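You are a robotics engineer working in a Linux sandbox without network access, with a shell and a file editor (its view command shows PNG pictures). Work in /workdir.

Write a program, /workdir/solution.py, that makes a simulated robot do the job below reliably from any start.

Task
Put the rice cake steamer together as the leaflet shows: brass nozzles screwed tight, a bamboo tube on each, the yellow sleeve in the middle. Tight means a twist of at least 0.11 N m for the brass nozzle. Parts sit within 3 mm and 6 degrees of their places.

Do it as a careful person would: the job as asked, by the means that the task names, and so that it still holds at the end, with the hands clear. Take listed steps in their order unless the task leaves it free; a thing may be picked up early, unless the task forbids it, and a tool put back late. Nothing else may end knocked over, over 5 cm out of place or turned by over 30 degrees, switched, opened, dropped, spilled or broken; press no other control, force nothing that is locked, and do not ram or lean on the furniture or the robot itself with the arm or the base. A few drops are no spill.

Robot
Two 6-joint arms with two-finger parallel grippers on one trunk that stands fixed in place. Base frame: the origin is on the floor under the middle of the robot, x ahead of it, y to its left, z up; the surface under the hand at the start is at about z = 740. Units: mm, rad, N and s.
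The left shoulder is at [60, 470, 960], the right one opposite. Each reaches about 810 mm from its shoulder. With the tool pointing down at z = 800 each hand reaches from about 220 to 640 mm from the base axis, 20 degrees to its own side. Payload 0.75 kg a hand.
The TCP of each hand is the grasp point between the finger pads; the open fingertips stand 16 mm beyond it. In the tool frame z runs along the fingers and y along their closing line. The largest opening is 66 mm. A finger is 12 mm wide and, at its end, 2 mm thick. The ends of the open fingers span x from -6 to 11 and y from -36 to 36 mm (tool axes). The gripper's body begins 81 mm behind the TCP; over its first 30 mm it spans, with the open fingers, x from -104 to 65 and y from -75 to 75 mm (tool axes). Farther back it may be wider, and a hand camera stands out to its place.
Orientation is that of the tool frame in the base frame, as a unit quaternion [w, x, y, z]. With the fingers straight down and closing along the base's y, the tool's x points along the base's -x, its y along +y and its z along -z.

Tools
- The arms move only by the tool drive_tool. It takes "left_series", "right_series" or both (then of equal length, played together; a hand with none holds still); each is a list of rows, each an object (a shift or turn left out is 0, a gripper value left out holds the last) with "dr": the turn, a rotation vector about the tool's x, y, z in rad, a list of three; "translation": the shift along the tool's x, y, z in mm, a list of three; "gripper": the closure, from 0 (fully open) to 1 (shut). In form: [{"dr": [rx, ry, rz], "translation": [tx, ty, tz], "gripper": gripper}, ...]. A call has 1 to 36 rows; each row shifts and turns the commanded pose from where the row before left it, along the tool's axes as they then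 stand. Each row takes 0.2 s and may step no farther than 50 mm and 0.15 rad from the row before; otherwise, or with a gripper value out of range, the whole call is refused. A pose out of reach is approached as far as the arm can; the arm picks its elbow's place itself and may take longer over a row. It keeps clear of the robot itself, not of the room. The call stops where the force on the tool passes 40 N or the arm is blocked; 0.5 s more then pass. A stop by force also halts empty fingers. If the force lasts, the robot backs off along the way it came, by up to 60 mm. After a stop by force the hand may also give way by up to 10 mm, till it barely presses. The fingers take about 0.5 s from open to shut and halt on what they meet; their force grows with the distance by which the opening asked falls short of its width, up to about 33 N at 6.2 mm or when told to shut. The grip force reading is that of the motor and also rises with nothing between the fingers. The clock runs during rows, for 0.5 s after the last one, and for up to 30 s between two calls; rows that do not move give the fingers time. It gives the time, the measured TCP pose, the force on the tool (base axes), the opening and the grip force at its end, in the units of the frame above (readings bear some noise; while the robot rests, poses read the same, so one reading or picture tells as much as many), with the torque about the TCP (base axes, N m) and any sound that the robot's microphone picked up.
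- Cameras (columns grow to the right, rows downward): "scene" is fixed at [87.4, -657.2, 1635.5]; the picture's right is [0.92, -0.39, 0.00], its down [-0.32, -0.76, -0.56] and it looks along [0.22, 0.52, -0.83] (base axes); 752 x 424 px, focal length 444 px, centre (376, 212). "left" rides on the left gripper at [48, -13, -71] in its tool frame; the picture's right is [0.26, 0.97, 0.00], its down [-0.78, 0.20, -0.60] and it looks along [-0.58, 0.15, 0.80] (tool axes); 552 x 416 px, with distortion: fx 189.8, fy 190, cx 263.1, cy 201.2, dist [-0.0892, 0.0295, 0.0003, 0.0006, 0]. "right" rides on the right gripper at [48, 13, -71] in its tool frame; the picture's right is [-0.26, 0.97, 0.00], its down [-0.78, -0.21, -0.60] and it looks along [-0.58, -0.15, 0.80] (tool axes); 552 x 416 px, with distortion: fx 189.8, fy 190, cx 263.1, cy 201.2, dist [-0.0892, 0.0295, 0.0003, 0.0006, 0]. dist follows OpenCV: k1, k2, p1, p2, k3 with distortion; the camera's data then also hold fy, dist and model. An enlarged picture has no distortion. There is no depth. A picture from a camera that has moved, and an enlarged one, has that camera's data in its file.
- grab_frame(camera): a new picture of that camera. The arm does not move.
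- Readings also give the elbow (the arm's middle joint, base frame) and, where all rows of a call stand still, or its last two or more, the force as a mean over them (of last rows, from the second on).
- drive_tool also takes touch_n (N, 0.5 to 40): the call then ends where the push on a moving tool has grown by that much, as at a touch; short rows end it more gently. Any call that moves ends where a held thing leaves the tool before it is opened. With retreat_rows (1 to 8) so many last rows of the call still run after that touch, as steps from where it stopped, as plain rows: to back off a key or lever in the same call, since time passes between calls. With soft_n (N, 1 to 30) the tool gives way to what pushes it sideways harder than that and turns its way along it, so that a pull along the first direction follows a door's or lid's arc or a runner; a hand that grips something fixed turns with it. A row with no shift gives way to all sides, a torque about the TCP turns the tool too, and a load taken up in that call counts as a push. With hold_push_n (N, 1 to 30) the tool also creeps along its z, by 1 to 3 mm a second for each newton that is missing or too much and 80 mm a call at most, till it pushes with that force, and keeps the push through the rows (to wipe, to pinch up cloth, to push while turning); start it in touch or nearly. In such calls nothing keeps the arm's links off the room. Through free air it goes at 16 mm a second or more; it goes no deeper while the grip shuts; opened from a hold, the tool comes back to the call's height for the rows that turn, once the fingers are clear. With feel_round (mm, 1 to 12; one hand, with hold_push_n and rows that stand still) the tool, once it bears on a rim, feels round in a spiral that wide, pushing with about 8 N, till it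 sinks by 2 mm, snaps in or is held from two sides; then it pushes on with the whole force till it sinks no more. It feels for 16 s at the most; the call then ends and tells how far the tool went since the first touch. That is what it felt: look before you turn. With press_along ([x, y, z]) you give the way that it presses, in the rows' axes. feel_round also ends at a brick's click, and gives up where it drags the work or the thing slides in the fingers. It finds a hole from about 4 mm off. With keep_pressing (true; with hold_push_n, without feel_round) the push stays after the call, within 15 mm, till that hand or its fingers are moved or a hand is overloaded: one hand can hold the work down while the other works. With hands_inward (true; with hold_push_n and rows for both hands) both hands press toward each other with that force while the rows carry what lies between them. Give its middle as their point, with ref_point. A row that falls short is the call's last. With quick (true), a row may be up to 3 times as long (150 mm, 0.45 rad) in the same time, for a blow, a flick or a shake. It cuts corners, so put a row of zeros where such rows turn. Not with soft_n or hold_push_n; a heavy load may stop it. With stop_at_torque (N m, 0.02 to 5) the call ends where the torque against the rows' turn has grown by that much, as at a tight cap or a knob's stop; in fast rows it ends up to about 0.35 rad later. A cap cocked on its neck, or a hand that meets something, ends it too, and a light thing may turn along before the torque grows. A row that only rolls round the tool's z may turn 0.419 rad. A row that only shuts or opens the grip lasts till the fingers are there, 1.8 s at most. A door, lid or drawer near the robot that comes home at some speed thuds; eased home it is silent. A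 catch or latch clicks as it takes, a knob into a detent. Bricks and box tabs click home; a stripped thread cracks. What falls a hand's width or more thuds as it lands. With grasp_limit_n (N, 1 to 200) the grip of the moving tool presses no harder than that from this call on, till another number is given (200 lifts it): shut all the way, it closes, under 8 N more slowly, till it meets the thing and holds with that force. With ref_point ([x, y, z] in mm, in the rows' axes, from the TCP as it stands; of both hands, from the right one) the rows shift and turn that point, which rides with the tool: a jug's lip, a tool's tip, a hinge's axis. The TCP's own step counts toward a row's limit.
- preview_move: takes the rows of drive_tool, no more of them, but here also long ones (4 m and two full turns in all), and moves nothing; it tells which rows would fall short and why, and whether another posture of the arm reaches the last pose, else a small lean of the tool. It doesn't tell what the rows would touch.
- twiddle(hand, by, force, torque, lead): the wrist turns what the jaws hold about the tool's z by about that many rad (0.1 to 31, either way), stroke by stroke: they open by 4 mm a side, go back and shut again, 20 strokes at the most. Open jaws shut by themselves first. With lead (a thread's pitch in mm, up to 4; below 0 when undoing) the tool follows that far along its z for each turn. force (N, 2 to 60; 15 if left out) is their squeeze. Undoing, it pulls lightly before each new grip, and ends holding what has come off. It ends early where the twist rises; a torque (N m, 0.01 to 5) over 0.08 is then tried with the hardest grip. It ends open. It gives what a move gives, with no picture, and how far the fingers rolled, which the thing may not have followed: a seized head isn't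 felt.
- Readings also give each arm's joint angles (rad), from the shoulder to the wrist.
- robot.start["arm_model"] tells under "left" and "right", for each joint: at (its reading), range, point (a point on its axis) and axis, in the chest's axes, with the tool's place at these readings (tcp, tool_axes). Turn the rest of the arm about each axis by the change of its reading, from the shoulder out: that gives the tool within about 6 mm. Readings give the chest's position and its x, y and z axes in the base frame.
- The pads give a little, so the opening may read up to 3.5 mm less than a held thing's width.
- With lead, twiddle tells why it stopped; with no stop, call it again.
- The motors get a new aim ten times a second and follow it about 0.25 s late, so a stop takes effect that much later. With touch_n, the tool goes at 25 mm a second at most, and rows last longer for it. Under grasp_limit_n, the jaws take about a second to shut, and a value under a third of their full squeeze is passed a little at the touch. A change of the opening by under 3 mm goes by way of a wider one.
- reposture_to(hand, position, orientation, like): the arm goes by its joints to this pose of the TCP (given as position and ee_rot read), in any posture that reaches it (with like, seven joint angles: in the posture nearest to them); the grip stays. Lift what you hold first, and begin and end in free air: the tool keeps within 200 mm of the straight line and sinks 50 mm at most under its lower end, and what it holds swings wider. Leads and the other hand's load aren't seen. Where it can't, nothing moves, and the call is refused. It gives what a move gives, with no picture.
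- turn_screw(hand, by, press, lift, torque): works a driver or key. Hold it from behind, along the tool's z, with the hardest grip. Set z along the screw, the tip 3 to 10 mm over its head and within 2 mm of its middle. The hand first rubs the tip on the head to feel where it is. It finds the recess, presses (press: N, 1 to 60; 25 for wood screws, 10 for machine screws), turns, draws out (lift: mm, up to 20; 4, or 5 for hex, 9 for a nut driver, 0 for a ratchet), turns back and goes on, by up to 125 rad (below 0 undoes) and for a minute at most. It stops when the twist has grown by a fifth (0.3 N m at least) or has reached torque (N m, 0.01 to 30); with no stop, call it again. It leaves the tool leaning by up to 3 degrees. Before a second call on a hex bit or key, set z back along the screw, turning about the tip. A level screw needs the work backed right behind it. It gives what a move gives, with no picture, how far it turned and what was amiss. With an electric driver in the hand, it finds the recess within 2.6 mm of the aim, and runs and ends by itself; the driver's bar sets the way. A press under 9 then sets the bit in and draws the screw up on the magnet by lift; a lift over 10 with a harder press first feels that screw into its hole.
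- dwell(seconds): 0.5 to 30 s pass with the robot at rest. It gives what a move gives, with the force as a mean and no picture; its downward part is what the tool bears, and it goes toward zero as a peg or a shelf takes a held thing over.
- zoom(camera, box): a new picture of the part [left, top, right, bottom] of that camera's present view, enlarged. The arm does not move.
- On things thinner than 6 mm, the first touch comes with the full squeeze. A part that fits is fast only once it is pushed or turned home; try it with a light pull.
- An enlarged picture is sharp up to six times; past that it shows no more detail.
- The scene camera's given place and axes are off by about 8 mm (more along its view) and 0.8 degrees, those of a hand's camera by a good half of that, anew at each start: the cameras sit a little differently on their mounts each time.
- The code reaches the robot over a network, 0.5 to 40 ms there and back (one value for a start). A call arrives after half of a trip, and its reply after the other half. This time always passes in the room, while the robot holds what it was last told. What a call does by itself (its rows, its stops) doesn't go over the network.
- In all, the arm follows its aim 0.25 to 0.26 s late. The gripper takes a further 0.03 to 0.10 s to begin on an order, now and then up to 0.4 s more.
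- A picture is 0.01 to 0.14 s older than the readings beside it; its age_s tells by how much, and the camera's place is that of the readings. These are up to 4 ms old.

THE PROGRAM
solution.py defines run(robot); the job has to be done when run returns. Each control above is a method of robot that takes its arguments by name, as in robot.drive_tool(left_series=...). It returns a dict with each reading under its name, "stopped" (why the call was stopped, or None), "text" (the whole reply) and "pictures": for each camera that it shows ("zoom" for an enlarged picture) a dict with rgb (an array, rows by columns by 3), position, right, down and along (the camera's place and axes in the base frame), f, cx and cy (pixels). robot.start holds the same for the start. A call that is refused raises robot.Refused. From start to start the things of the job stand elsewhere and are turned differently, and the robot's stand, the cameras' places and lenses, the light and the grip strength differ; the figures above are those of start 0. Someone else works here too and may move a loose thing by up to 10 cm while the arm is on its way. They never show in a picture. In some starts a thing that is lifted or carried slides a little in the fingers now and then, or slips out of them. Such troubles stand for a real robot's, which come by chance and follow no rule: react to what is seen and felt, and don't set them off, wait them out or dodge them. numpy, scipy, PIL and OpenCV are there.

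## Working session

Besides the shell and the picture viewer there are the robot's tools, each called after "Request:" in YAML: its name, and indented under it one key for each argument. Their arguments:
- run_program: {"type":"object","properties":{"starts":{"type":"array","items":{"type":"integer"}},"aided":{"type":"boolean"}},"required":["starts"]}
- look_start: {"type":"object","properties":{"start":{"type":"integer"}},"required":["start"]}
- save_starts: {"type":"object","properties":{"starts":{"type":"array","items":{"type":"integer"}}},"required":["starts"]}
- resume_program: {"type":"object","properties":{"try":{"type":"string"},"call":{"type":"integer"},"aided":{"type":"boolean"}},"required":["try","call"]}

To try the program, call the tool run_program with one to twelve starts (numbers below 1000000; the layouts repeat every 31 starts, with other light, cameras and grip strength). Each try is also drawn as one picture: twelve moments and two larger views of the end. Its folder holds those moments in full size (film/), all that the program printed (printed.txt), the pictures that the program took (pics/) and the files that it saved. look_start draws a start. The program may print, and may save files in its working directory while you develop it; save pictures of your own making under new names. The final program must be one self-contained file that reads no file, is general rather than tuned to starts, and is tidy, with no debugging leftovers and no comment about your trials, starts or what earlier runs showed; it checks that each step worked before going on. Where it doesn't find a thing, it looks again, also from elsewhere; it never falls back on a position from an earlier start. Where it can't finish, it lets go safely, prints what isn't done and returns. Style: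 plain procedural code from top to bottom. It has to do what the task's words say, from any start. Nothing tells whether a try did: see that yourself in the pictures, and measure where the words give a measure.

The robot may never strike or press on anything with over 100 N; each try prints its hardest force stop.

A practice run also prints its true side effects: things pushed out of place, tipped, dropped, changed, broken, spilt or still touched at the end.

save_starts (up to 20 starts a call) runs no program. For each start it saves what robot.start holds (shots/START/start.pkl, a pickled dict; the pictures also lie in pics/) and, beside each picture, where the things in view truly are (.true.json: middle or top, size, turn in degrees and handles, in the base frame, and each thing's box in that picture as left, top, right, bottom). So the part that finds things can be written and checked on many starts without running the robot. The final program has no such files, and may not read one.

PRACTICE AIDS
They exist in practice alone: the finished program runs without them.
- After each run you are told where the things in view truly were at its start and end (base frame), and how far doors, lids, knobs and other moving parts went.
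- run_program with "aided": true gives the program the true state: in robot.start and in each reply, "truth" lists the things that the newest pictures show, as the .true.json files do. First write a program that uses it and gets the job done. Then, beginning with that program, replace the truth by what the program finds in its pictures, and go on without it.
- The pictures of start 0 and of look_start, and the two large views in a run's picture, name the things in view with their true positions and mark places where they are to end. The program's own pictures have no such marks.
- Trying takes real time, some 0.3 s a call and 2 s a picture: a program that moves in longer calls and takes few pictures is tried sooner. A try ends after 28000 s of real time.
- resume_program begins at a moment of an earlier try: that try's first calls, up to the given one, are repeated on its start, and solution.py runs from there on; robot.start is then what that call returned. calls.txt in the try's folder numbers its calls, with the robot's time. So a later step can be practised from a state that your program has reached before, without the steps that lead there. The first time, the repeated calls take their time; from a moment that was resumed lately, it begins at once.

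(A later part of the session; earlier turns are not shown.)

```bash
cd /workdir && cat src/e_parts.py src/f_find.py
```

```text
# ---------------------------------------------------------------- the things, each from the middle of its foot

TABLE, BOARD, RIM, SKIRT = 740.0, 10.0, 65.0, 8.0
PLATE, STUD_TOP, STUDS, TAB_Y = 12.0, 21.1, (-70.0, 0.0, 70.0), 50.9
DISC_TOP, THREAD = 12.0, 4.5  # a nozzle rests THREAD over the plate before it is screwed down
LID_SEAT = at((RIM - SKIRT) * Z)


def board_form(half_x, half_y, pegs):
    return shape([loop(half_x, half_y, 1, BOARD)], [(x, 44, 8, BOARD, 23) for x in pegs],
                 [([-half_x, half_y - 6, BOARD], [half_x, half_y, 32])], [([-half_x, -half_y, 0], [half_x, half_y, BOARD])])


FORMS = {
    "boiler": shape([loop(115, 55, 8.5, RIM), loop(113, 53, 6.5, RIM)],
                    blocks=[([115, -21.6, 43], [133, 21.6, 48]), ([-133, -21.6, 43], [-115, 21.6, 48])],
                    slabs=[([-115, -55, 0], [115, 55, RIM - 1])]),
    "lid": shape([loop(116.4, 56.8, 9.5, PLATE)] + [ring(r, STUD_TOP, x) for x in STUDS for r in (4.7, 3.3)],
                 [(x, 0, 5.8, PLATE, STUD_TOP - 2) for x in STUDS],
                 [([-17.4, y - 3.5, PLATE], [17.4, y + 3.5, 29]) for y in (-TAB_Y, TAB_Y)],
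                 [([-117.5, -58, SKIRT - 2], [117.5, 58, PLATE])]),
    "nozzle": shape([ring(19.9, 0), ring(19.65, DISC_TOP), ring(9, DISC_TOP), ring(7, 35), ring(3.95, 35)],
                    [(0, 0, 19.9, 0, DISC_TOP - 0.2), (0, 0, 9, DISC_TOP, 31)]),
    "tube": shape([ring(r, z) for r in (13.4, 10.5) for z in (0.3, 109.7)] + [ring(14.4, 53.5), ring(14.4, 56.5)],
                  [(0, 0, 14.1, 0.5, 109.2)]),
    "sleeve": shape([ring(18.2, 0), ring(15, 0), ring(18.2, 55), ring(15, 55)], [(0, 0, 19, 0.5, 54)]),
    "nozzle board": board_form(135, 125, ()),
    "tube board": board_form(110, 110, STUDS),
}
HEIGHT = {"nozzle": 35.0, "tube": 110.0, "sleeve": 55.0}
ROUND_PARTS = [("sleeve", "red"), ("sleeve", "green"), ("sleeve", "yellow")] + 3 * [("tube", "bamboo")] + 3 * [("nozzle", "brass")]


class Thing:
    """stud is the number of the stud that a part has been put on; tight tells that a nozzle is screwed down."""

    def __init__(self, kind, colour=None):
        self.kind, self.colour, self.form = kind, colour, FORMS[kind]
        self.pose, self.stud, self.tight = None, None, False

    def __str__(self):
        return f"{self.colour} {self.kind}" if self.colour else self.kind


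def solids(form):
    """The corners of the form's convex pieces."""
    pieces = [np.vstack([ring(radius, z, x, y)[:, :3] for z in (foot, top)]) for x, y, radius, foot, top in form.rods]
    return pieces + [grid(*zip(low, high)) for low, high in form.blocks + form.slabs]


def corners(thing):
    return apply(thing.pose, np.vstack(solids(thing.form)))


def thing_cloud(thing):
    points = np.vstack([thing.form.lines[0][::2, :3]] + [piece[::3] for piece in solids(thing.form)])
    return np.vstack([points * [1, 1, share] for share in (0, 0.33, 0.67, 1)])


def middle(thing):
    return corners(thing).mean(0)


def but(thing, things):
    """The other things, as far as their places are known."""
    return [t for t in things if t is not thing and t.pose is not None]


def beside(thing):
    """The things that stay where they are when this one is carried."""
    return [t for t in but(thing, S.things) if thing is not S.lid or t.stud is None]


def over(thing, points, margin=0.0):
    """Which points lie over a board or over the boiler's body."""
    low, high = thing.form.slabs[0]
    return (np.abs(apply(inverse(thing.pose), points)[..., :2]) < np.add(high[:2], margin)).all(-1)


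def level_at(points):
    """The height of the table or board at these points."""
    return TABLE + BOARD * np.any([over(board, points) for board in S.boards], axis=0)


def loose_parts():
    return [t for t in S.things if t.kind in HEIGHT and t.stud is None]


def mounted_parts():
    return [t for t in S.things if t.stud is not None]


def mounted(kind, stud):
    return next((t for t in S.things if t.kind == kind and t.stud == stud), None)


def seat(kind, stud, tight=True):
    """Where a part belongs on the lid."""
    height = DISC_TOP if kind != "nozzle" else 0 if tight else THREAD
    return S.lid.pose @ at([STUDS[stud], 0, PLATE + height])


def follow_lid():
    for thing in mounted_parts():
        thing.pose = seat(thing.kind, thing.stud, thing.tight)


def lid_like(T):
    """The lid's pose, or that with a half turn if it is nearer to T."""
    return min((S.lid.pose, S.lid.pose @ about(Z, np.pi)), key=lambda pose: gap(pose, T)[1])


def lid_offset():
    """How far the lid's edge is from its place on the boiler."""
    goal, edge = S.boiler.pose @ LID_SEAT, np.array([110 * X, -110 * X, 50 * Y, -50 * Y])
    return np.abs(apply(inverse(goal) @ lid_like(goal), edge) - edge).max()


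def join_lid_and_boiler(T):
    """The lid sits level on the boiler, at the place and the turn of T."""
    S.lid.pose = at(place(T)) @ about(Z, yaw_of(T))
    S.boiler.pose = S.lid.pose @ inverse(LID_SEAT)
    follow_lid()


def sits_on(stud, kind, T):
    local = inverse(seat(kind, stud, False)) @ T
    return length(local[:2, 3]) < 6 and -8 < local[2, 3] < (3 if kind == "nozzle" else 9) and tilt_of(local) < 0.15


def note_stud(thing):
    """Note on which stud a part has been seen to sit, if on any."""
    thing.stud = next((stud for stud in range(len(STUDS)) if sits_on(stud, thing.kind, thing.pose)), None)


# ---------------------------------------------------------------- finding the things in many views at once

CELL, LAYER, BORDER, FAINT_FIT, FAIR_FIT = 4.0, 8.0, 50, 0.2, 0.33
NEAREST_MIDDLE = 290  # a flat thing nearer to the robot than this would hang over the table's edge
MAP_X, MAP_Y = np.arange(0, 961, CELL), np.arange(-820, 861, CELL)
COLOURS = ("wood", "bamboo", "brass", "yellow", "red", "green")
OTHER_TILTS = {"nozzle": (((11, 21), 45, 0.55), ((90, 119, 180), 24, 0.3)), "sleeve": (((17,), 45, 0.4),), "tube": ()}


def tints(rgb, white):
    """Warmth, redness and brightness, against the grey of the table."""
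    r, g, b = np.moveaxis(np.log(rgb + np.float32(5)) - white, -1, 0)
    return (r + g) / 2 - b, r - g, (r + g) / 2


def balance_colours(hand, views):
    """What grey and what wood look like to a hand's camera."""
    points = grid(np.arange(330, 700, 8), np.arange(-450, 600, 8), [TABLE])
    pixels = [(v, project(v, points)[0]) for v in views if v.hand == hand]
    rgb = np.vstack([lookup(v.rgb, u)[lookup(v.usable, u, False)] for v, u in pixels])
    logs = np.log(rgb + np.float32(5))
    grey = logs[np.abs(logs[:, 0] - logs[:, 2]) < 0.35]
    S.arm[hand].white = np.median(grey - grey[:, 1:2], 0) + np.median(grey[:, 1])
    warmth, _, brightness = tints(rgb, S.arm[hand].white)
    S.arm[hand].wood = np.median(warmth[(warmth > 0.25) & (warmth < 0.65) & (brightness > -0.1)])


def colours(hand, rgb):
    """How well pixels match each of COLOURS, from 0 to 1."""
    warmth, redness, brightness = tints(rgb, S.arm[hand].white)
    warmth = warmth / S.arm[hand].wood

    def band(value, *knees):
        return np.interp(value, knees, (0, 1, 1, 0))

    golden = band(redness, -0.1, 0.03, 0.5, 0.65)
    return np.stack([band(warmth, 0.45, 0.7, 1.35, 1.7) * band(brightness, -0.9, -0.4, 8, 9) * (redness > -0.1),
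                     band(warmth, 1.15, 1.4, 2.2, 2.9) * band(redness - 0.11 * warmth, -0.2, -0.1, 0.05, 0.1),
                     band(warmth, 1.4, 2.0, 4.0, 6.0) * golden, band(warmth, 2.2, 2.9, 20, 21) * golden,
                     band(redness, 0.45, 0.65, 8, 9), band(redness, -9, -8, -0.3, -0.15)], -1)


def overlay(views, z, sample):
    """The weighted mean of what the views show in a level plane."""
    points = grid(MAP_X, MAP_Y, [z]).reshape(len(MAP_X), len(MAP_Y), 3)
    total, weights = None, np.full(points.shape[:2] + (1,), 0.05, np.float32)
    for view in views:
        x, y, _ = place(view.camera)
        near = tuple(slice(*np.searchsorted(axis, [c - 360, c + 360])) for axis, c in ((MAP_X, x + 120), (MAP_Y, y)))
        pixels = project(view, points[near])[0].astype(np.float32)
        weight = lookup(view.usable, pixels, False) * (250 / length(points[near] - place(view.camera)).clip(200)) ** 3
        values = sample(view, pixels) * weight[..., None].astype(np.float32)
        total = np.zeros(points.shape[:2] + values.shape[2:], values.dtype) if total is None else total
        total[near] += values
        weights[near] += weight[..., None]
    return total / weights


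def colour_maps(views, top):
    """For each height up to top, in steps of LAYER: how well each of COLOURS shows there."""
    classes = {id(view): (255 * colours(view.hand, view.rgb)).astype(np.uint8) for view in views}
    return np.array([overlay(views, z, lambda view, pixels: lookup(classes[id(view)], pixels)).astype(np.uint8)
                     for z in np.arange(TABLE + LAYER, top, LAYER)])


def edge_map(views, z):
    """The edges in a level plane, as complex numbers with twice the direction across them."""
    def sample(view, pixels):
        fine = cv2.resize(pixels, None, fx=2, fy=2)
        gx, gy = (cv2.remap(g, fine, None, cv2.INTER_LINEAR).astype(np.float32) for g in (view.gx, view.gy))
        du, dv = np.moveaxis(cv2.Sobel(fine, -1, 0, 1) + np.complex64(1j) * cv2.Sobel(fine, -1, 1, 0), -1, 0)[..., None]
        doubled = ((gx * du + gy * dv) ** 2).sum(2) / (np.abs(du * dv.conj()) + 1e-6)[..., 0]
        doubled /= np.abs(doubled) + np.float32(1.5 * view.faint) ** 2
        return cv2.GaussianBlur(np.dstack([doubled.real, doubled.imag]), (0, 0), 1.4)[::2, ::2]

    return overlay(views, z, sample) @ [1, 1j]


def moved(image, offset):
    """The inner part of a map, as seen from an offset."""
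    i, j = BORDER + int(round(offset[0] / CELL)), BORDER + int(round(offset[1] / CELL))
    return image[i:i + len(MAP_X) - 2 * BORDER, j:j + len(MAP_Y) - 2 * BORDER]


def peaks(scores, poses, count, apart):
    """The best scores and poses, given a map of scores for each pose at the origin."""
    scores = np.array(scores, np.float32)
    best, which, found = scores.max(0), scores.argmax(0), []
    x, y = MAP_X[BORDER:-BORDER, None], MAP_Y[None, BORDER:-BORDER]
    for _ in range(count):
        i, j = np.unravel_index(best.argmax(), best.shape)
        found.append((best[i, j], at([x[i, 0], y[0, j], 0]) @ poses[which[i, j]]))
        best[np.hypot(x - x[i, 0], y - y[0, j]) < apart] = -9
    return found


def best_first(results):
    return sorted(results, key=lambda result: -result[0])


def flat_guesses(views, wood, kind, feet):
    """Poses at which the outer edge of a boiler, a lid or a board shows."""
    rim, found = FORMS[kind].lines[0], []
    rim = rim[np.abs(rim[:, 3:5]).max(1) > 0.99999][::3]
    for foot in feet:
        edges = edge_map(views, foot + rim[0, 2])
        poses, scores = at(foot * Z) @ about(Z, np.radians(np.arange(0, 180, 3))), []
        for T in poses:
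            facing = (edges * np.exp(-2j * yaw_of(T))).real.astype(np.float32)
            score = sum(moved(facing, p) * float(ty**2 - tx**2) for p, (tx, ty) in zip(apply(T, rim[:, :3]), rim[:, 3:5]))
            if "board" in kind:
                score += sum(moved(wood, 0.94 * p) - moved(wood, 1.08 * p) for p in apply(T, rim[:, :3]))
            else:
                score -= sum(moved(wood, 0.7 * p) for p in apply(T, rim[:, :3])) / 2
            scores.append(score / len(rim))
        found += peaks(scores, poses, 8, 35)
    return [T for _, T in best_first(found)]


def resting_poses(kind, tilts, yaws):
    """A round part over the origin, tilted and turned, with its lowest point at height 0."""
    poses = np.array([about(Z, np.radians(yaw)) @ about(Y, np.radians(tilt)) @ at(-HEIGHT[kind] / 3 * Z)
                      for tilt in tilts for yaw in (yaws if tilt % 180 else [0])])
    return at(-apply(poses, np.vstack(solids(FORMS[kind])))[..., 2:].min(1) * Z) @ poses


def round_guesses(layers, kind, feet, count):
    """Poses at which a round part is filled with its colour, but not what lies beside it."""
    def rings(grow, beyond):
        return np.vstack([ring(radius + grow, z)[::4, :3] for _, _, radius, foot, top in FORMS[kind].rods
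                          for z in np.linspace(foot - beyond, top + beyond, int((top - foot) / 16) + 2)])

    def mean_at(points):
        heights = np.clip(np.rint((points[:, 2] - TABLE) / LAYER).astype(int) - 1, 0, len(layers) - 1)
        return sum(moved(layers[k], p) for k, p in zip(heights, points)) / len(points)

    found = []
    for foot in feet:
        for tilt in (0,) if kind == "nozzle" else (0, 90):
            poses, scores = at(foot * Z) @ resting_poses(kind, [tilt], range(0, 180, 12)), []
            for T in poses:
                hull = cv2.convexHull(apply(T, np.vstack(solids(FORMS[kind])))[:, :2].astype(np.float32))
                beside = [p for p in apply(T, np.vstack([rings(8, -3), rings(-4, 9)]))
                          if cv2.pointPolygonTest(hull, p[:2].tolist(), True) < -5]
                scores.append(mean_at(apply(T, rings(-4, -3))) - 0.6 * mean_at(np.array(beside)))
            found += peaks(scores, poses, count, 26)
    return best_first(found)


def nearest(views, p, count):
    """The views that show a point best."""
    shown = [v for v in views if lookup(v.usable, project(v, p[None])[0], False)[0]]
    return sorted(shown, key=lambda v: length(place(v.camera) - p))[:count]


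def best_fit(views, kind, poses, tilt, others):
    """The share and the pose of the best fit near any of the guessed poses."""
    views = nearest(views, apply(poses[0], np.vstack(solids(FORMS[kind]))).mean(0), 6 if kind in HEIGHT else 10)
    across = np.arange(-12, 13, 3)
    poses = scan(views, FORMS[kind], poses, grid(across, across, (-8, -4, 0, 4, 8)), 3, others)
    fits = [fit(views, FORMS[kind], T, (4, 4, 4), tilt, (4, 3, 2, 1.5), others) for T in poses]
    return best_first((share, T) for T, share in fits)[0]


def clashes(kind, T, others):
    """Whether a round part would share its place with another thing."""
    core = apply(T, grid((-6, 0, 6), (-6, 0, 6), np.linspace(5, HEIGHT[kind] - 5, 8)))
    return any(inside(o.form, apply(inverse(o.pose), core)).any() for o in others)


def search_flat(views, wood, thing):
    """The shares and poses of the best few fits of a boiler, a lid or a board anywhere on the table."""
    kind, others, results = thing.kind, but(thing, [S.boiler, S.lid] + S.boards), []
    feet = [TABLE] + [TABLE + BOARD] * (kind == "lid") + [TABLE + RIM - SKIRT] * (kind == "lid" and S.table is not None)
    rivals = [place(o.pose) for o in others if ("board" in o.kind) == ("board" in kind)]
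    guesses = [T for T in flat_guesses(views, wood, kind, feet) if T[0, 3] > NEAREST_MIDDLE
               and all(length(place(T) - p) > 110 or abs(T[2, 3] - p[2]) > 30 for p in rivals)]
    for T in guesses[:3]:
        if "board" in kind:
            poses = T @ about(Z, np.radians((0, 180) if kind == "nozzle board" else (0, 90, 180, 270)))
        else:
            poses = T @ about(X, np.array((0, -0.1, 0.1) if kind == "lid" else (0,)))
        results.append(best_fit(views, kind, poses, (4, 4, 3) if kind == "lid" else (0, 0, 3), others))
    return results


def find_flat(views, wood, thing):
    """One that was seen before is taken to be where it was, unless it fits clearly better elsewhere."""
    before, results = thing.pose, [(FAINT_FIT, thing.pose)]
    if before is not None:
        tilt = (3, 3, 3) if thing is S.lid else (0, 0, 3)
        share, T = best_fit(views, thing.kind, [before], tilt, but(thing, S.things))
        results = [(FAINT_FIT + 0.08, before), (share + 0.08, T)]
    if best_first(results)[0][0] < 0.48:
        results += search_flat(views, wood, thing)
    thing.pose = best_first(results)[0][1]
    if thing.pose is None:
        raise Trouble(f"the {thing} isn't found")
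    if thing is S.lid and before is not None:
        S.lid.pose = lid_like(before)
        follow_lid()


def fit_round(views, kind, guess, others):
    """A short part may also lean on a board's edge, and a nozzle may lie in several ways."""
    share, T = best_fit(views, kind, [guess], (4, 4, 8 * (tilt_of(guess) > 1)), others)
    for tilts, step, enough in OTHER_TILTS[kind]:
        if share < enough and tilt_of(guess) < 1:
            poses = at(place(guess) - 3 * Z) @ resting_poses(kind, tilts, range(0, 360, step))
            share, T = best_first([(share, T), best_fit(views, kind, poses, (8, 8, 8), others)])[0]
    return share, T


def find_round(views, painted, things, feet, others):
    """Find the loose round parts. The surest guesses take their places first."""
    results, others = [], list(others)
    for kind, colour in dict.fromkeys((t.kind, t.colour) for t in things):
        wanted = [t for t in things if t.colour == colour]
        layers = painted[..., COLOURS.index(colour)] / np.float32(255)
        for filled, guess in round_guesses(layers, kind, feet, 3 * len(wanted) + 1):
            if filled < 0.12 or clashes(kind, guess, others):
                continue
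            share, T = fit_round(views, kind, guess, others)
            results.append((share * filled**0.3, share, T, wanted))
            thing = next((t for t in wanted if t.pose is None), None)
            if share > 0.4 and not clashes(kind, T, others):
                thing.pose = T
                others.append(thing)
                if thing is wanted[-1]:
                    break
    for _, share, T, wanted in best_first(results):
        thing = next((t for t in wanted if t.pose is None), None)
        if thing and share > FAINT_FIT and not clashes(thing.kind, T, others):
            thing.pose = T
            others.append(thing)


def confirm(views, thing):
    """Measure a thing where it is believed to be; forget its place if it isn't there."""
    if thing.pose is not None:
        share, T = best_fit(views, thing.kind, [thing.pose], (3, 3, 3), but(thing, S.things))
        thing.pose = T if share > FAIR_FIT else None


def straighten(thing):
    """Let a thing rest exactly on the table or on a board. Tells whether it stands level there."""
    if thing.pose[2, 2] < -0.5 and thing.kind in ("tube", "sleeve"):
        thing.pose = thing.pose @ at(HEIGHT[thing.kind] * Z) @ about(X, np.pi)
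    foot = place(thing.pose)
    level = TABLE if thing in S.boards else level_at(foot)
    stands = abs(foot[2] - level) < 15 and tilt_of(thing.pose) < np.radians(9 if thing.kind in HEIGHT else 2)
    if stands:
        x, y, _ = apply(thing.pose, HEIGHT.get(thing.kind, 0) / 2 * Z)
        thing.pose = at([x, y, level]) @ about(Z, yaw_of(thing.pose))
    elif thing.kind in HEIGHT:
        cloud = apply(thing.pose, thing_cloud(thing))
        air = (cloud[:, 2] - level_at(cloud)).min()
        thing.pose = at(-air * Z * (abs(air) < 6)) @ thing.pose
    return stands


def find_things(views):
    """Check the believed places of the loose things, and search for those that aren't there."""
    painted = colour_maps(views, 865 if S.table is None else 930)
    wood = painted[0, ..., COLOURS.index("wood")] / np.float32(255)
    if S.lid_on:
        find_flat(views, wood, S.lid)
        S.lid_on = bool(S.lid.pose[2, 3] > TABLE + RIM / 2)
    if S.lid_on:
        S.boiler.pose = at([*place(S.lid.pose)[:2], S.boiler.pose[2, 3]]) @ about(Z, yaw_of(S.lid.pose))
    for thing in S.boards if S.lid_on else [S.boiler, S.lid] + S.boards:
        find_flat(views, wood, thing)
    for thing in loose_parts():
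        confirm(views, thing)
    lost = [t for t in S.things if t.pose is None]
    feet = [TABLE + BOARD / 2] + [TABLE + RIM - SKIRT + PLATE] * S.lid_on
    find_round(views, painted, lost, feet, but(None, S.things))


def find_clutter(spots):
    """Discs that cover what else stands on the table, from the spots of it that the views share."""
    spots = spots[(spots[:, 2] > TABLE + 25) & (spots[:, 2] < TABLE + 450) & (spots[:, 0] > 450)]
    for thing in but(None, S.things + S.boards):
        box, local = np.vstack(solids(thing.form)), apply(inverse(thing.pose), spots)
        spots = spots[((local < box.min(0) - 25) | (local > box.max(0) + 25)).any(1)]
    crowded = (length(spots[:, None] - spots) < 60).sum(1) >= 3
    return [ring(25, z + 25, x, y)[::4, :3] for x, y, z in spots[crowded]]
```

```bash
cd /workdir && cat src/g_room.py src/h_plan.py
```

```text
# ---------------------------------------------------------------- room for the hand, on maps of height

FINE, MAP_CORNER, MAP_SIZE = 2.0, np.array([-100, -900]), (900, 520)
FINGER_MARGINS, BODY_MARGINS, TRAVEL_MARGIN = np.array([3, 6, 10, 16]), np.array([8, 11, 15, 22]), 22
CROWDING = np.array([np.inf, 4.0, 1.6, 0.5, 0.0])  # the cost of a pose, by the number of margins that it keeps
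# A finger's sections in the tool's axes: z, x from, x to, y from, y to; y counts from half of the opening.
FINGER = np.array([(-72, -32, 10, 7, 30), (-55, -32, 24, 7, 30), (-30, -19, 16.5, 5, 22.5), (16, -2, 7.5, 0, 2.5)])


def skin(low, high):
    points = grid(*[np.linspace(a, b, int((b - a) / 15) + 2) for a, b in zip(low, high)])
    return points[((points == low) | (points == high)).any(1)]


BODY = np.vstack([skin((-32, -75, -100), (10, 75, -72)), skin((42, -26, -90), (66, 26, -66)),
                  skin((-104, -22, -130), (-55, 22, -93))] + [ring(42, z)[::8, :3] for z in range(-230, -90, 20)])
# The robot's own deck and the feet of its arms.
DECK = [grid((-100, 180), (-800, 800), (836,))]
DECK += [ring(radius, z, *shoulder(hand)[:2])[:, :3] for hand in SIDE for radius, z in ((115, 880), (70, 1000))]


def finger_cloud(width):
    z = np.r_[16, 12, 7:-73:-7]
    x0, x1, y0, y1 = (np.interp(z, FINGER[:, 0], column) for column in FINGER.T[1:])
    points = np.vstack([np.c_[x, y, z] for x, y in ((x0, y0), (x1, y0), (x0, y1), (x1, y1), ((x0 + x1) / 2, y1))])
    return np.vstack([finger_points(points, side, width) for side in (1, -1)])


def height_map(things, margins):
    """For each margin: the greatest height within that distance."""
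    heights = np.full(MAP_SIZE, TABLE, np.float32)
    pieces = [apply(t.pose, piece) for t in but(None, things + S.boards) for piece in solids(t.form)] + S.clutter + DECK
    for piece in sorted(pieces, key=lambda piece: piece[:, 2].max()):
        cells = np.rint((piece[:, :2] - MAP_CORNER) / FINE).astype(np.int32)
        cv2.fillConvexPoly(heights, cv2.convexHull(cells), piece[:, 2].max())
    discs = [cv2.getStructuringElement(cv2.MORPH_ELLIPSE, (2 * int(np.ceil(m / FINE)) + 1,) * 2) for m in margins]
    return np.dstack([cv2.dilate(heights, disc) for disc in discs])


def headroom(heights, poses, cloud):
    """For each pose and margin: how far the cloud stays over the map."""
    points = apply(poses, cloud)
    return (points[..., 2:] - lookup(heights, (points[..., :2] - MAP_CORNER) / FINE, TABLE)).min(-2)


def surroundings(things, between_fingers=None):
    return height_map(but(between_fingers, things), FINGER_MARGINS), height_map(things, BODY_MARGINS)


def strain(hand, poses):
    """The cost of reaching each series of poses: infinite where the arm can't, and high where it had trouble."""
    q = backward(hand, poses)
    least = np.where((np.abs(np.diff(q, axis=-2)) > 1.2).any((-1, -2)), -1, slack(hand, q).min(-1))
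    cost = np.where(least > 0.04, 2.5 * np.clip(1 - least / 0.25, 0, 1), np.inf)
    for T in S.arm[hand].shunned:
        apart = (length(place(poses) - place(T)) / 90) ** 2 + ((poses - T)[..., :3, :3] ** 2).sum((-1, -2))
        cost = cost + 4 * np.exp(-apart.min(-1))
    return cost


def shun():
    """From now on, other poses are preferred to that of the working hand."""
    S.arm[S.hand].shunned.append(tool(S.hand))


def awkwardness(hand, poses, width, around, lift):
    """The cost of tool poses that the hand comes down to from lift mm above."""
    cost = strain(hand, at(np.linspace(0, lift, 4)[:, None] * Z) @ poses[:, None])
    cost[np.abs(poses[:, 2, 1]) > 0.4] = np.inf
    fine = np.isfinite(cost)
    if fine.any():
        kept = headroom(around[0], poses[fine], finger_cloud(width)) > 1.5
        kept &= headroom(around[1], poses[fine], BODY) > 0.6 * BODY_MARGINS
        cost[fine] += CROWDING[kept.sum(1)] + 2 * np.abs(poses[fine, 2, 1])
    return cost


def route(hand, A, B, heights, cloud):
    """The lowest clear way from A to B: up, across by the joints, and down. Gives its two corners' joint angles."""
    def clear(q):
        return headroom(heights, forward(hand, q), cloud)[:, 0] > 16

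    ends = []
    for T in (A, B):
        q = backward(hand, at(np.arange(0, 280, 14)[:, None] * Z) @ T)
        q = q[np.cumprod(slack(hand, q) > -0.04) > 0]
        ends.append(q[clear(q)])
    for i, j in sorted(np.ndindex(len(ends[0]), len(ends[1])), key=lambda pair: sum(pair) + max(pair)):
        if clear(np.linspace(ends[0][i], ends[1][j], 36)).all():
            return ends[0][i], ends[1][j]
    return None


def hand_cloud(width, held=None, hold=None):
    return np.vstack([finger_cloud(width), BODY] + ([apply(hold, thing_cloud(held))] if held else []))


def travel(hand, T):
    """Take the hand, with what it holds, over all things to a pose."""
    heights = height_map(but(S.held, S.things), [TRAVEL_MARGIN])
    tops = route(hand, tool(hand), T, heights, hand_cloud(opening(hand), S.held, S.hold))
    if tops is None:
        raise Trouble(f"the {hand} hand has no clear way")
    if gap(tool(hand), forward(hand, tops[0]))[0] > 1:
        line(hand, forward(hand, tops[0]))
    drive(hand, swing_path(hand, joints(hand), tops[1], 130 if S.held else 180))
    if gap(T, forward(hand, tops[1]))[0] > 1:
        line(hand, T)


def park(hand):
    T = pointing([250, SIDE[hand] * 470, 1050])
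    if gap(tool(hand), T)[0] > 60:
        travel(hand, T)


def take_turn(hand):
    """One arm works at a time."""
    S.hand = "left" if hand == "right" else "right"
    park(S.hand)
    S.hand = hand


# ---------------------------------------------------------------- choosing grips and places

# Where a thing is gripped (y and heights), how far beyond the TCP that point lies in the fingers (depths),
# the tool's leans in degrees with the best one first, and the thickness between the pads.
GRIPS = {
    "boiler": Bag(y=54, heights=(50,), depths=(8,), leans=(0, 12, 24, 35), size=2),
    "lid": Bag(y=TAB_Y, heights=(PLATE + 11,), depths=(8,), leans=(0, 10, 20, 30), size=7),
    "nozzle": Bag(heights=(24.5,), depths=(8,), leans=(0, 10, 20, 30, -10, -20, -30, 60, 75, 90), size=18),
    "tube": Bag(heights=(88, 62), depths=(0, 9), leans=(35, 0, 15, 25, 45, 55, 65, 90), size=28),
    "sleeve": Bag(heights=(40, 28), depths=(0, 9), leans=(40, 0, 15, 28, 50, 60, 90), size=38),
}
ENTRY = {"lid": SKIRT, "nozzle": STUD_TOP - PLATE - THREAD, "tube": HEIGHT["nozzle"] - DISC_TOP, "sleeve": HEIGHT["tube"]}
HOVER, OPEN_WIDE, OPEN_NARROW = 14.0, 24.0, 16.0
UPRIGHT_REACH, LEANING_REACH = 572.0, 650.0  # from a shoulder, with the tool straight down and with it leaning


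def grips(kind, slides=(0,)):
    """Tool poses in a thing's frame, each with a cost."""
    g = GRIPS[kind]
    sides, headings = ((0,), (0,)) if kind in HEIGHT else ((g.y, -g.y), (0, np.pi))
    x, y, height, depth, lean, heading = grid(slides, sides, g.heights, g.depths, g.leans, headings).T
    poses = pointing(np.c_[x, y, height], heading, np.radians(lean)) @ at(-depth[:, None] * Z)
    cost = np.abs(lean - g.leans[0]) / 20 + 0.7 * (lean < 0) + np.abs(x) / 30
    return poses, cost + (height != g.heights[0]) + 0.4 * (depth != g.depths[0])


def alike(kind, T, flips=False):
    """All the poses that put a thing in the same place."""
    if kind not in HEIGHT:
        return T @ about(Z, np.array([0, np.pi]))
    T = at(place(T)) @ about(Z, np.arctan2(T[1, 2], T[0, 2])) @ about(Y, tilt_of(T))
    poses = T @ about(Z, np.radians(np.arange(0, 360, 10)))
    if kind != "nozzle" and flips and tilt_of(T) > 1:
        return np.vstack([poses, poses @ at(HEIGHT[kind] * Z) @ about(X, np.pi)])
    return poses


def costs(kind, poses, spare, around, lift, wanted=None):
    """The cost of holding a thing, for each hand, grip and pose of the thing."""
    tools = grips(kind)[0]
    table = np.full((len(SIDE), len(tools), len(poses)), np.inf)
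    for h, g in np.argwhere(np.ones(table.shape[:2]) if wanted is None else wanted):
        table[h, g] = awkwardness(list(SIDE)[h], poses @ tools[g], GRIPS[kind].size + spare, around, lift)
    return table


def pick_options(thing):
    others = beside(thing)
    around = surroundings(others)
    starts = alike(thing.kind, thing.pose, True) if thing.kind in HEIGHT else thing.pose[None]
    table = costs(thing.kind, starts, OPEN_WIDE, around, 100) + grips(thing.kind)[1][:, None]
    return Bag(thing=thing, around=around, heights=height_map(others, [TRAVEL_MARGIN]), starts=starts, costs=table)


def best_way(picks, goals, put_costs):
    """The cheapest pair of a pick and a put that the same grip joins by a clear route, or None."""
    thing, options = picks.thing, []
    tools = grips(thing.kind)[0]
    for h, g in np.argwhere(np.isfinite(picks.costs.min(2) + put_costs.min(2))):
        hand, total = list(SIDE)[h], picks.costs[h, g][:, None] + put_costs[h, g]
        turning = np.abs(backward(hand, picks.starts @ tools[g])[:, None] - backward(hand, goals @ tools[g]))
        total = total + 0.12 * np.nan_to_num(turning).sum(2)
        for i, j in zip(*np.unravel_index(np.argsort(total, None)[:12:4], total.shape)):
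            options.append(Bag(cost=total[i, j], hand=hand, thing=thing, grip=tools[g], start=picks.starts[i], goal=goals[j]))
    for way in sorted(options, key=lambda way: way.cost)[:15]:
        cloud = hand_cloud(GRIPS[thing.kind].size, thing, inverse(way.grip))
        if np.isfinite(way.cost) and route(way.hand, way.start @ way.grip, way.goal @ way.grip, picks.heights, cloud):
            return way
    return None


def mounting(thing, stud):
    """Where a thing is to go, on what, and the costs of putting it there. A sleeve may be let go on the way down."""
    kind = thing.kind
    under = {"lid": S.boiler, "nozzle": S.lid, "tube": mounted("nozzle", stud), "sleeve": mounted("tube", stud)}[kind]
    goal = S.boiler.pose @ LID_SEAT if kind == "lid" else seat(kind, stud, False)
    around = surroundings(beside(thing), under if kind == "sleeve" else None)
    goals, tables = [], []
    for drop in (0, 12, 25, 40, 55, 70) if kind == "sleeve" else (0,):
        goals.append(alike(kind, at(drop * Z) @ goal))
        tables.append(costs(kind, goals[-1], OPEN_NARROW, around, ENTRY[kind] - drop + 30) + drop / 12 + 6 * (drop > 40))
    return Bag(under=under, seat=goal, goals=np.vstack(goals), costs=np.dstack(tables))


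def way_to_mount(picks, target):
    """way.entry is the height over the goal at which the thing meets what it goes on."""
    way = best_way(picks, target.goals, target.costs)
    if way:
        way.under, way.entry = target.under, ENTRY[picks.thing.kind] - (way.goal - target.seat)[2, 3]
    return way


def on_table(points, margin):
    """Which points lie within the outline of all that stands on the table."""
    return np.array([cv2.pointPolygonTest(S.table, p[:2].tolist(), True) > margin for p in points])


def free_spots(thing, heights, keep_off):
    """Level spots with room round them that lie well away from the points keep_off, and their costs."""
    spots = grid(np.arange(240, 700, 15), np.arange(-600, 620, 15), [0])
    spots[:, 2] = level_at(spots)
    free = lookup(heights, (spots[:, :2] - MAP_CORNER) / FINE)[:, 0] < spots[:, 2] + 1
    free &= np.all([level_at(spots + p) == spots[:, 2] for p in ring(26, 0)[::6, :3]], axis=0)
    free &= length(spots[:, None, :2] - keep_off[:, :2]).min(1) > 120
    spots = spots[free][on_table(spots[free], 30)]
    taken = np.vstack([apply(t.pose, thing_cloud(t)) for t in but(thing, S.things)])[::5, :2]
    room = np.array([length(taken - p[:2]).min() for p in spots])
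    cost = length(spots - place(thing.pose)) / 150 + np.clip(85 - room, 0, None) / 12
    return spots[room > 38], cost[room > 38]


def set_down_poses(picks, spot):
    """A part's poses on a spot and their costs: upright, or else lying; a nozzle drops onto its foot from a slant."""
    kind = picks.thing.kind
    poses = at(spot + 0.5 * Z) @ resting_poses(kind, (0, 38 if kind == "nozzle" else 90), range(0, 360, 10))
    roomy = headroom(picks.heights, poses[1:], thing_cloud(picks.thing))[:, 0] > -3
    poses = np.vstack([alike(kind, poses[0]), poses[1:][roomy]])
    return poses, 4.5 * tilt_of(poses)


def way_aside(picks, keep_off, target=None):
    """A way to set a part on a free spot; with a target, on one from which it can go on to there."""
    thing, kind, best = picks.thing, picks.thing.kind, None
    spots, spot_costs = free_spots(thing, picks.heights, keep_off)
    if target:
        spot_costs = spot_costs + length(spots - place(target.seat)) / 200
    least = picks.costs.min() + (target.costs.min() if target else 0)
    wanted, tried = np.isfinite(picks.costs.min(2)), np.full((1, 3), np.inf)
    for k in np.argsort(spot_costs):
        if np.isinf(least) or len(tried) > 60 or (best and best.cost < spot_costs[k] + least + 2.5):
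            break
        if length(tried - spots[k]).min() < 35:
            continue
        tried = np.vstack([tried, spots[k]])
        goals, extra = set_down_poses(picks, spots[k])
        way = best_way(picks, goals, costs(kind, goals, OPEN_WIDE, picks.around, 100, wanted) + extra)
        if way:
            way.under, way.entry, way.onward = None, 0, 0
            if target:
                rests = alike(kind, way.goal if tilt_of(way.goal) > 1 else goals[0], True)
                again = costs(kind, rests, OPEN_WIDE, picks.around, 100, np.isfinite(target.costs.min(2)))
                way.onward = (again.min(2) + target.costs.min(2) + grips(kind)[1]).min()
            way.cost += spot_costs[k] + way.onward
            best = way if way.cost < (best.cost if best else np.inf) else best
    return best


def stud_places(poses):
    return apply(poses, np.outer(STUDS, X))


def stud_reach(poses):
    """How far each stud of a boiler is from each shoulder."""
    return np.stack([length((stud_places(poses) - shoulder(hand))[..., :2]) for hand in SIDE], -1)


def out_of_reach(poses):
    """By how much the studs of a boiler are too far for screwing from straight above."""
    return stud_reach(poses).min(-1).max(-1) - UPRIGHT_REACH


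def lid_strain(boiler):
    """What reach alone would cost in carrying the lid onto a boiler that stands so."""
    (tools, cost), lifts = grips("lid"), at(np.outer((0, 50, 100), Z))
    ends = np.vstack([S.lid.pose[None], alike("lid", boiler @ LID_SEAT)])
    strains = [strain(hand, (lifts @ ends[:, None])[:, None] @ tools[:, None]) for hand in SIDE]
    return 0 if S.lid_on else min((cost + pick + np.minimum(*puts)).min() for pick, *puts in strains)


def drag_grips(thing, path):
    """Grips that can slide a boiler or a lid along a path, cheapest first."""
    tools, grip_costs = grips(thing.kind, (0, -35, 35, -70, 70) if thing is S.boiler else (0,))
    stops = np.vstack([at(60 * Z) @ path[:1], path, at(40 * Z) @ path[-1:]])
    options = [Bag(hand=hand, thing=thing, start=thing.pose, grip=G, cost=cost) for hand in SIDE
               for G, cost in zip(tools, grip_costs + strain(hand, stops @ tools[:, None])) if np.isfinite(cost)]
    return sorted(options, key=lambda way: way.cost)


def way_to_drag(thing, path):
    around, options = surroundings(but(thing, S.things)), drag_grips(thing, path)
    for way in options:
        way.cost += awkwardness(way.hand, path @ way.grip, GRIPS[thing.kind].size + OPEN_WIDE, around, 0).max()
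    return min((way for way in options if np.isfinite(way.cost)), key=lambda way: way.cost, default=None)


def slide_path(A, B):
    far, angle = gap(A, B)
    return np.array([between(A, B, share) for share in np.linspace(0, 1, int(far / 15 + angle / 0.12) + 2)])


def touches(part, poses, margin):
    """Whether a part comes within a margin of a boiler in any of these poses."""
    local = apply(inverse(poses), apply(part.pose, thing_cloud(part)[::4]))
    return (np.abs(local[..., :2]) < np.add((133, 55), margin)).all(-1).any()


def lies_near(part, boiler):
    """A lying part can be gripped in few ways, and the finished steamer would bar them."""
    return tilt_of(part.pose) > 1 and touches(part, boiler, (30, 60))


def in_the_way(path):
    """The loose parts that the boiler would touch on a path, or would stand too near at its end."""
    return [t for t in loose_parts()
            if touches(t, path[len(path) // 4:], 12) or touches(t, path[-1], (12, 20)) or lies_near(t, path[-1])]


def boiler_path():
    """The path to slide the boiler to where the lid can be put on it and all studs can be screwed from above,
    or at least nearer to that. None if no place is better than its own."""
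    def misfit(T):
        return 10 * (out_of_reach(T) > 0) + np.clip(out_of_reach(T) + 15, 0, None) / 15

    rim, start = loop(115, 55, 8, 0, spacing=6)[::3, :3], S.boiler.pose
    x, y, yaw = grid(np.arange(280, 620, 8), np.arange(-260, 300, 8), np.radians(np.arange(0, 180, 10))).T
    turns = (yaw - yaw_of(start) + np.pi / 2) % np.pi - np.pi / 2
    poses = at(np.c_[x, y, 0 * x + start[2, 3]]) @ about(Z, yaw_of(start) + turns)
    gain = misfit(start) + 25 * np.isinf(lid_strain(start)) - misfit(poses)
    cost = length(place(poses) - place(start)) / 150 + 0.3 * np.abs(turns) + np.abs(yaw - np.pi / 2) - gain
    cost += np.clip(stud_reach(poses).max((-1, -2)) - LEANING_REACH, 0, None) / 30 + np.where(gain > 0.7, 0, np.inf)
    best, best_cost = None, np.inf
    for k in np.argsort(cost):
        if cost[k] >= best_cost:
            break
        footprint = apply(poses[k], rim)
        if any(over(board, footprint, 10).any() for board in S.boards) or not on_table(footprint[::4], -12).all():
            continue
        total = cost[k] + lid_strain(poses[k]) / 2
        path = slide_path(start, poses[k]) if total < best_cost else None
        if path is None or any(over(board, apply(path[len(path) // 4:], rim), 5).any() for board in S.boards):
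            continue
        total += 1.5 * len(in_the_way(path))
        if total < best_cost:
            total += min((way.cost for way in drag_grips(S.boiler, path)), default=np.inf) / 2
        if total < best_cost:
            best, best_cost = path, total
    return best


def showing(view, thing):
    """How well a view fixes a thing's place, from 0 to 1: that takes edges which run both ways."""
    tangents = visible_edges(view, thing.form, thing.pose, but(thing, S.things))[1][:, :2]
    fewest = np.linalg.eigvalsh(tangents.T @ tangents)[0]
    return fewest / (fewest + 12)


def viewpoint(things, hands, poses, extra_costs):
    """Of these hands and tool poses, the pair that gives the best view of the things."""
    width = opening(hands[0]) if S.held else WIDEST
    heights = height_map(but(S.held, S.things), [TRAVEL_MARGIN])
    clear, options = headroom(heights, poses, hand_cloud(width, S.held, S.hold))[:, 0] > 20, []
    for hand in hands:
        view = Bag(**{**vars(S.arm[hand].blank), "width": width})
        mask_fingers(view, S.arm[hand].mount)
        cost = extra_costs + strain(hand, poses[:, None]) + 0.1 * np.abs(backward(hand, poses) - joints(hand)).sum(1)
        for T, own in zip(poses[clear & np.isfinite(cost)], cost[clear & np.isfinite(cost)]):
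            view.camera = T @ S.arm[hand].mount
            if S.held:
                S.held.pose = T @ S.hold
            options.append((own - 20 * sum(showing(view, thing) for thing in things), hand, T))
    if not options:
        raise Trouble(f"no camera gets a view of the {things[0]}")
    return min(options, key=lambda option: option[0])[1:]
```

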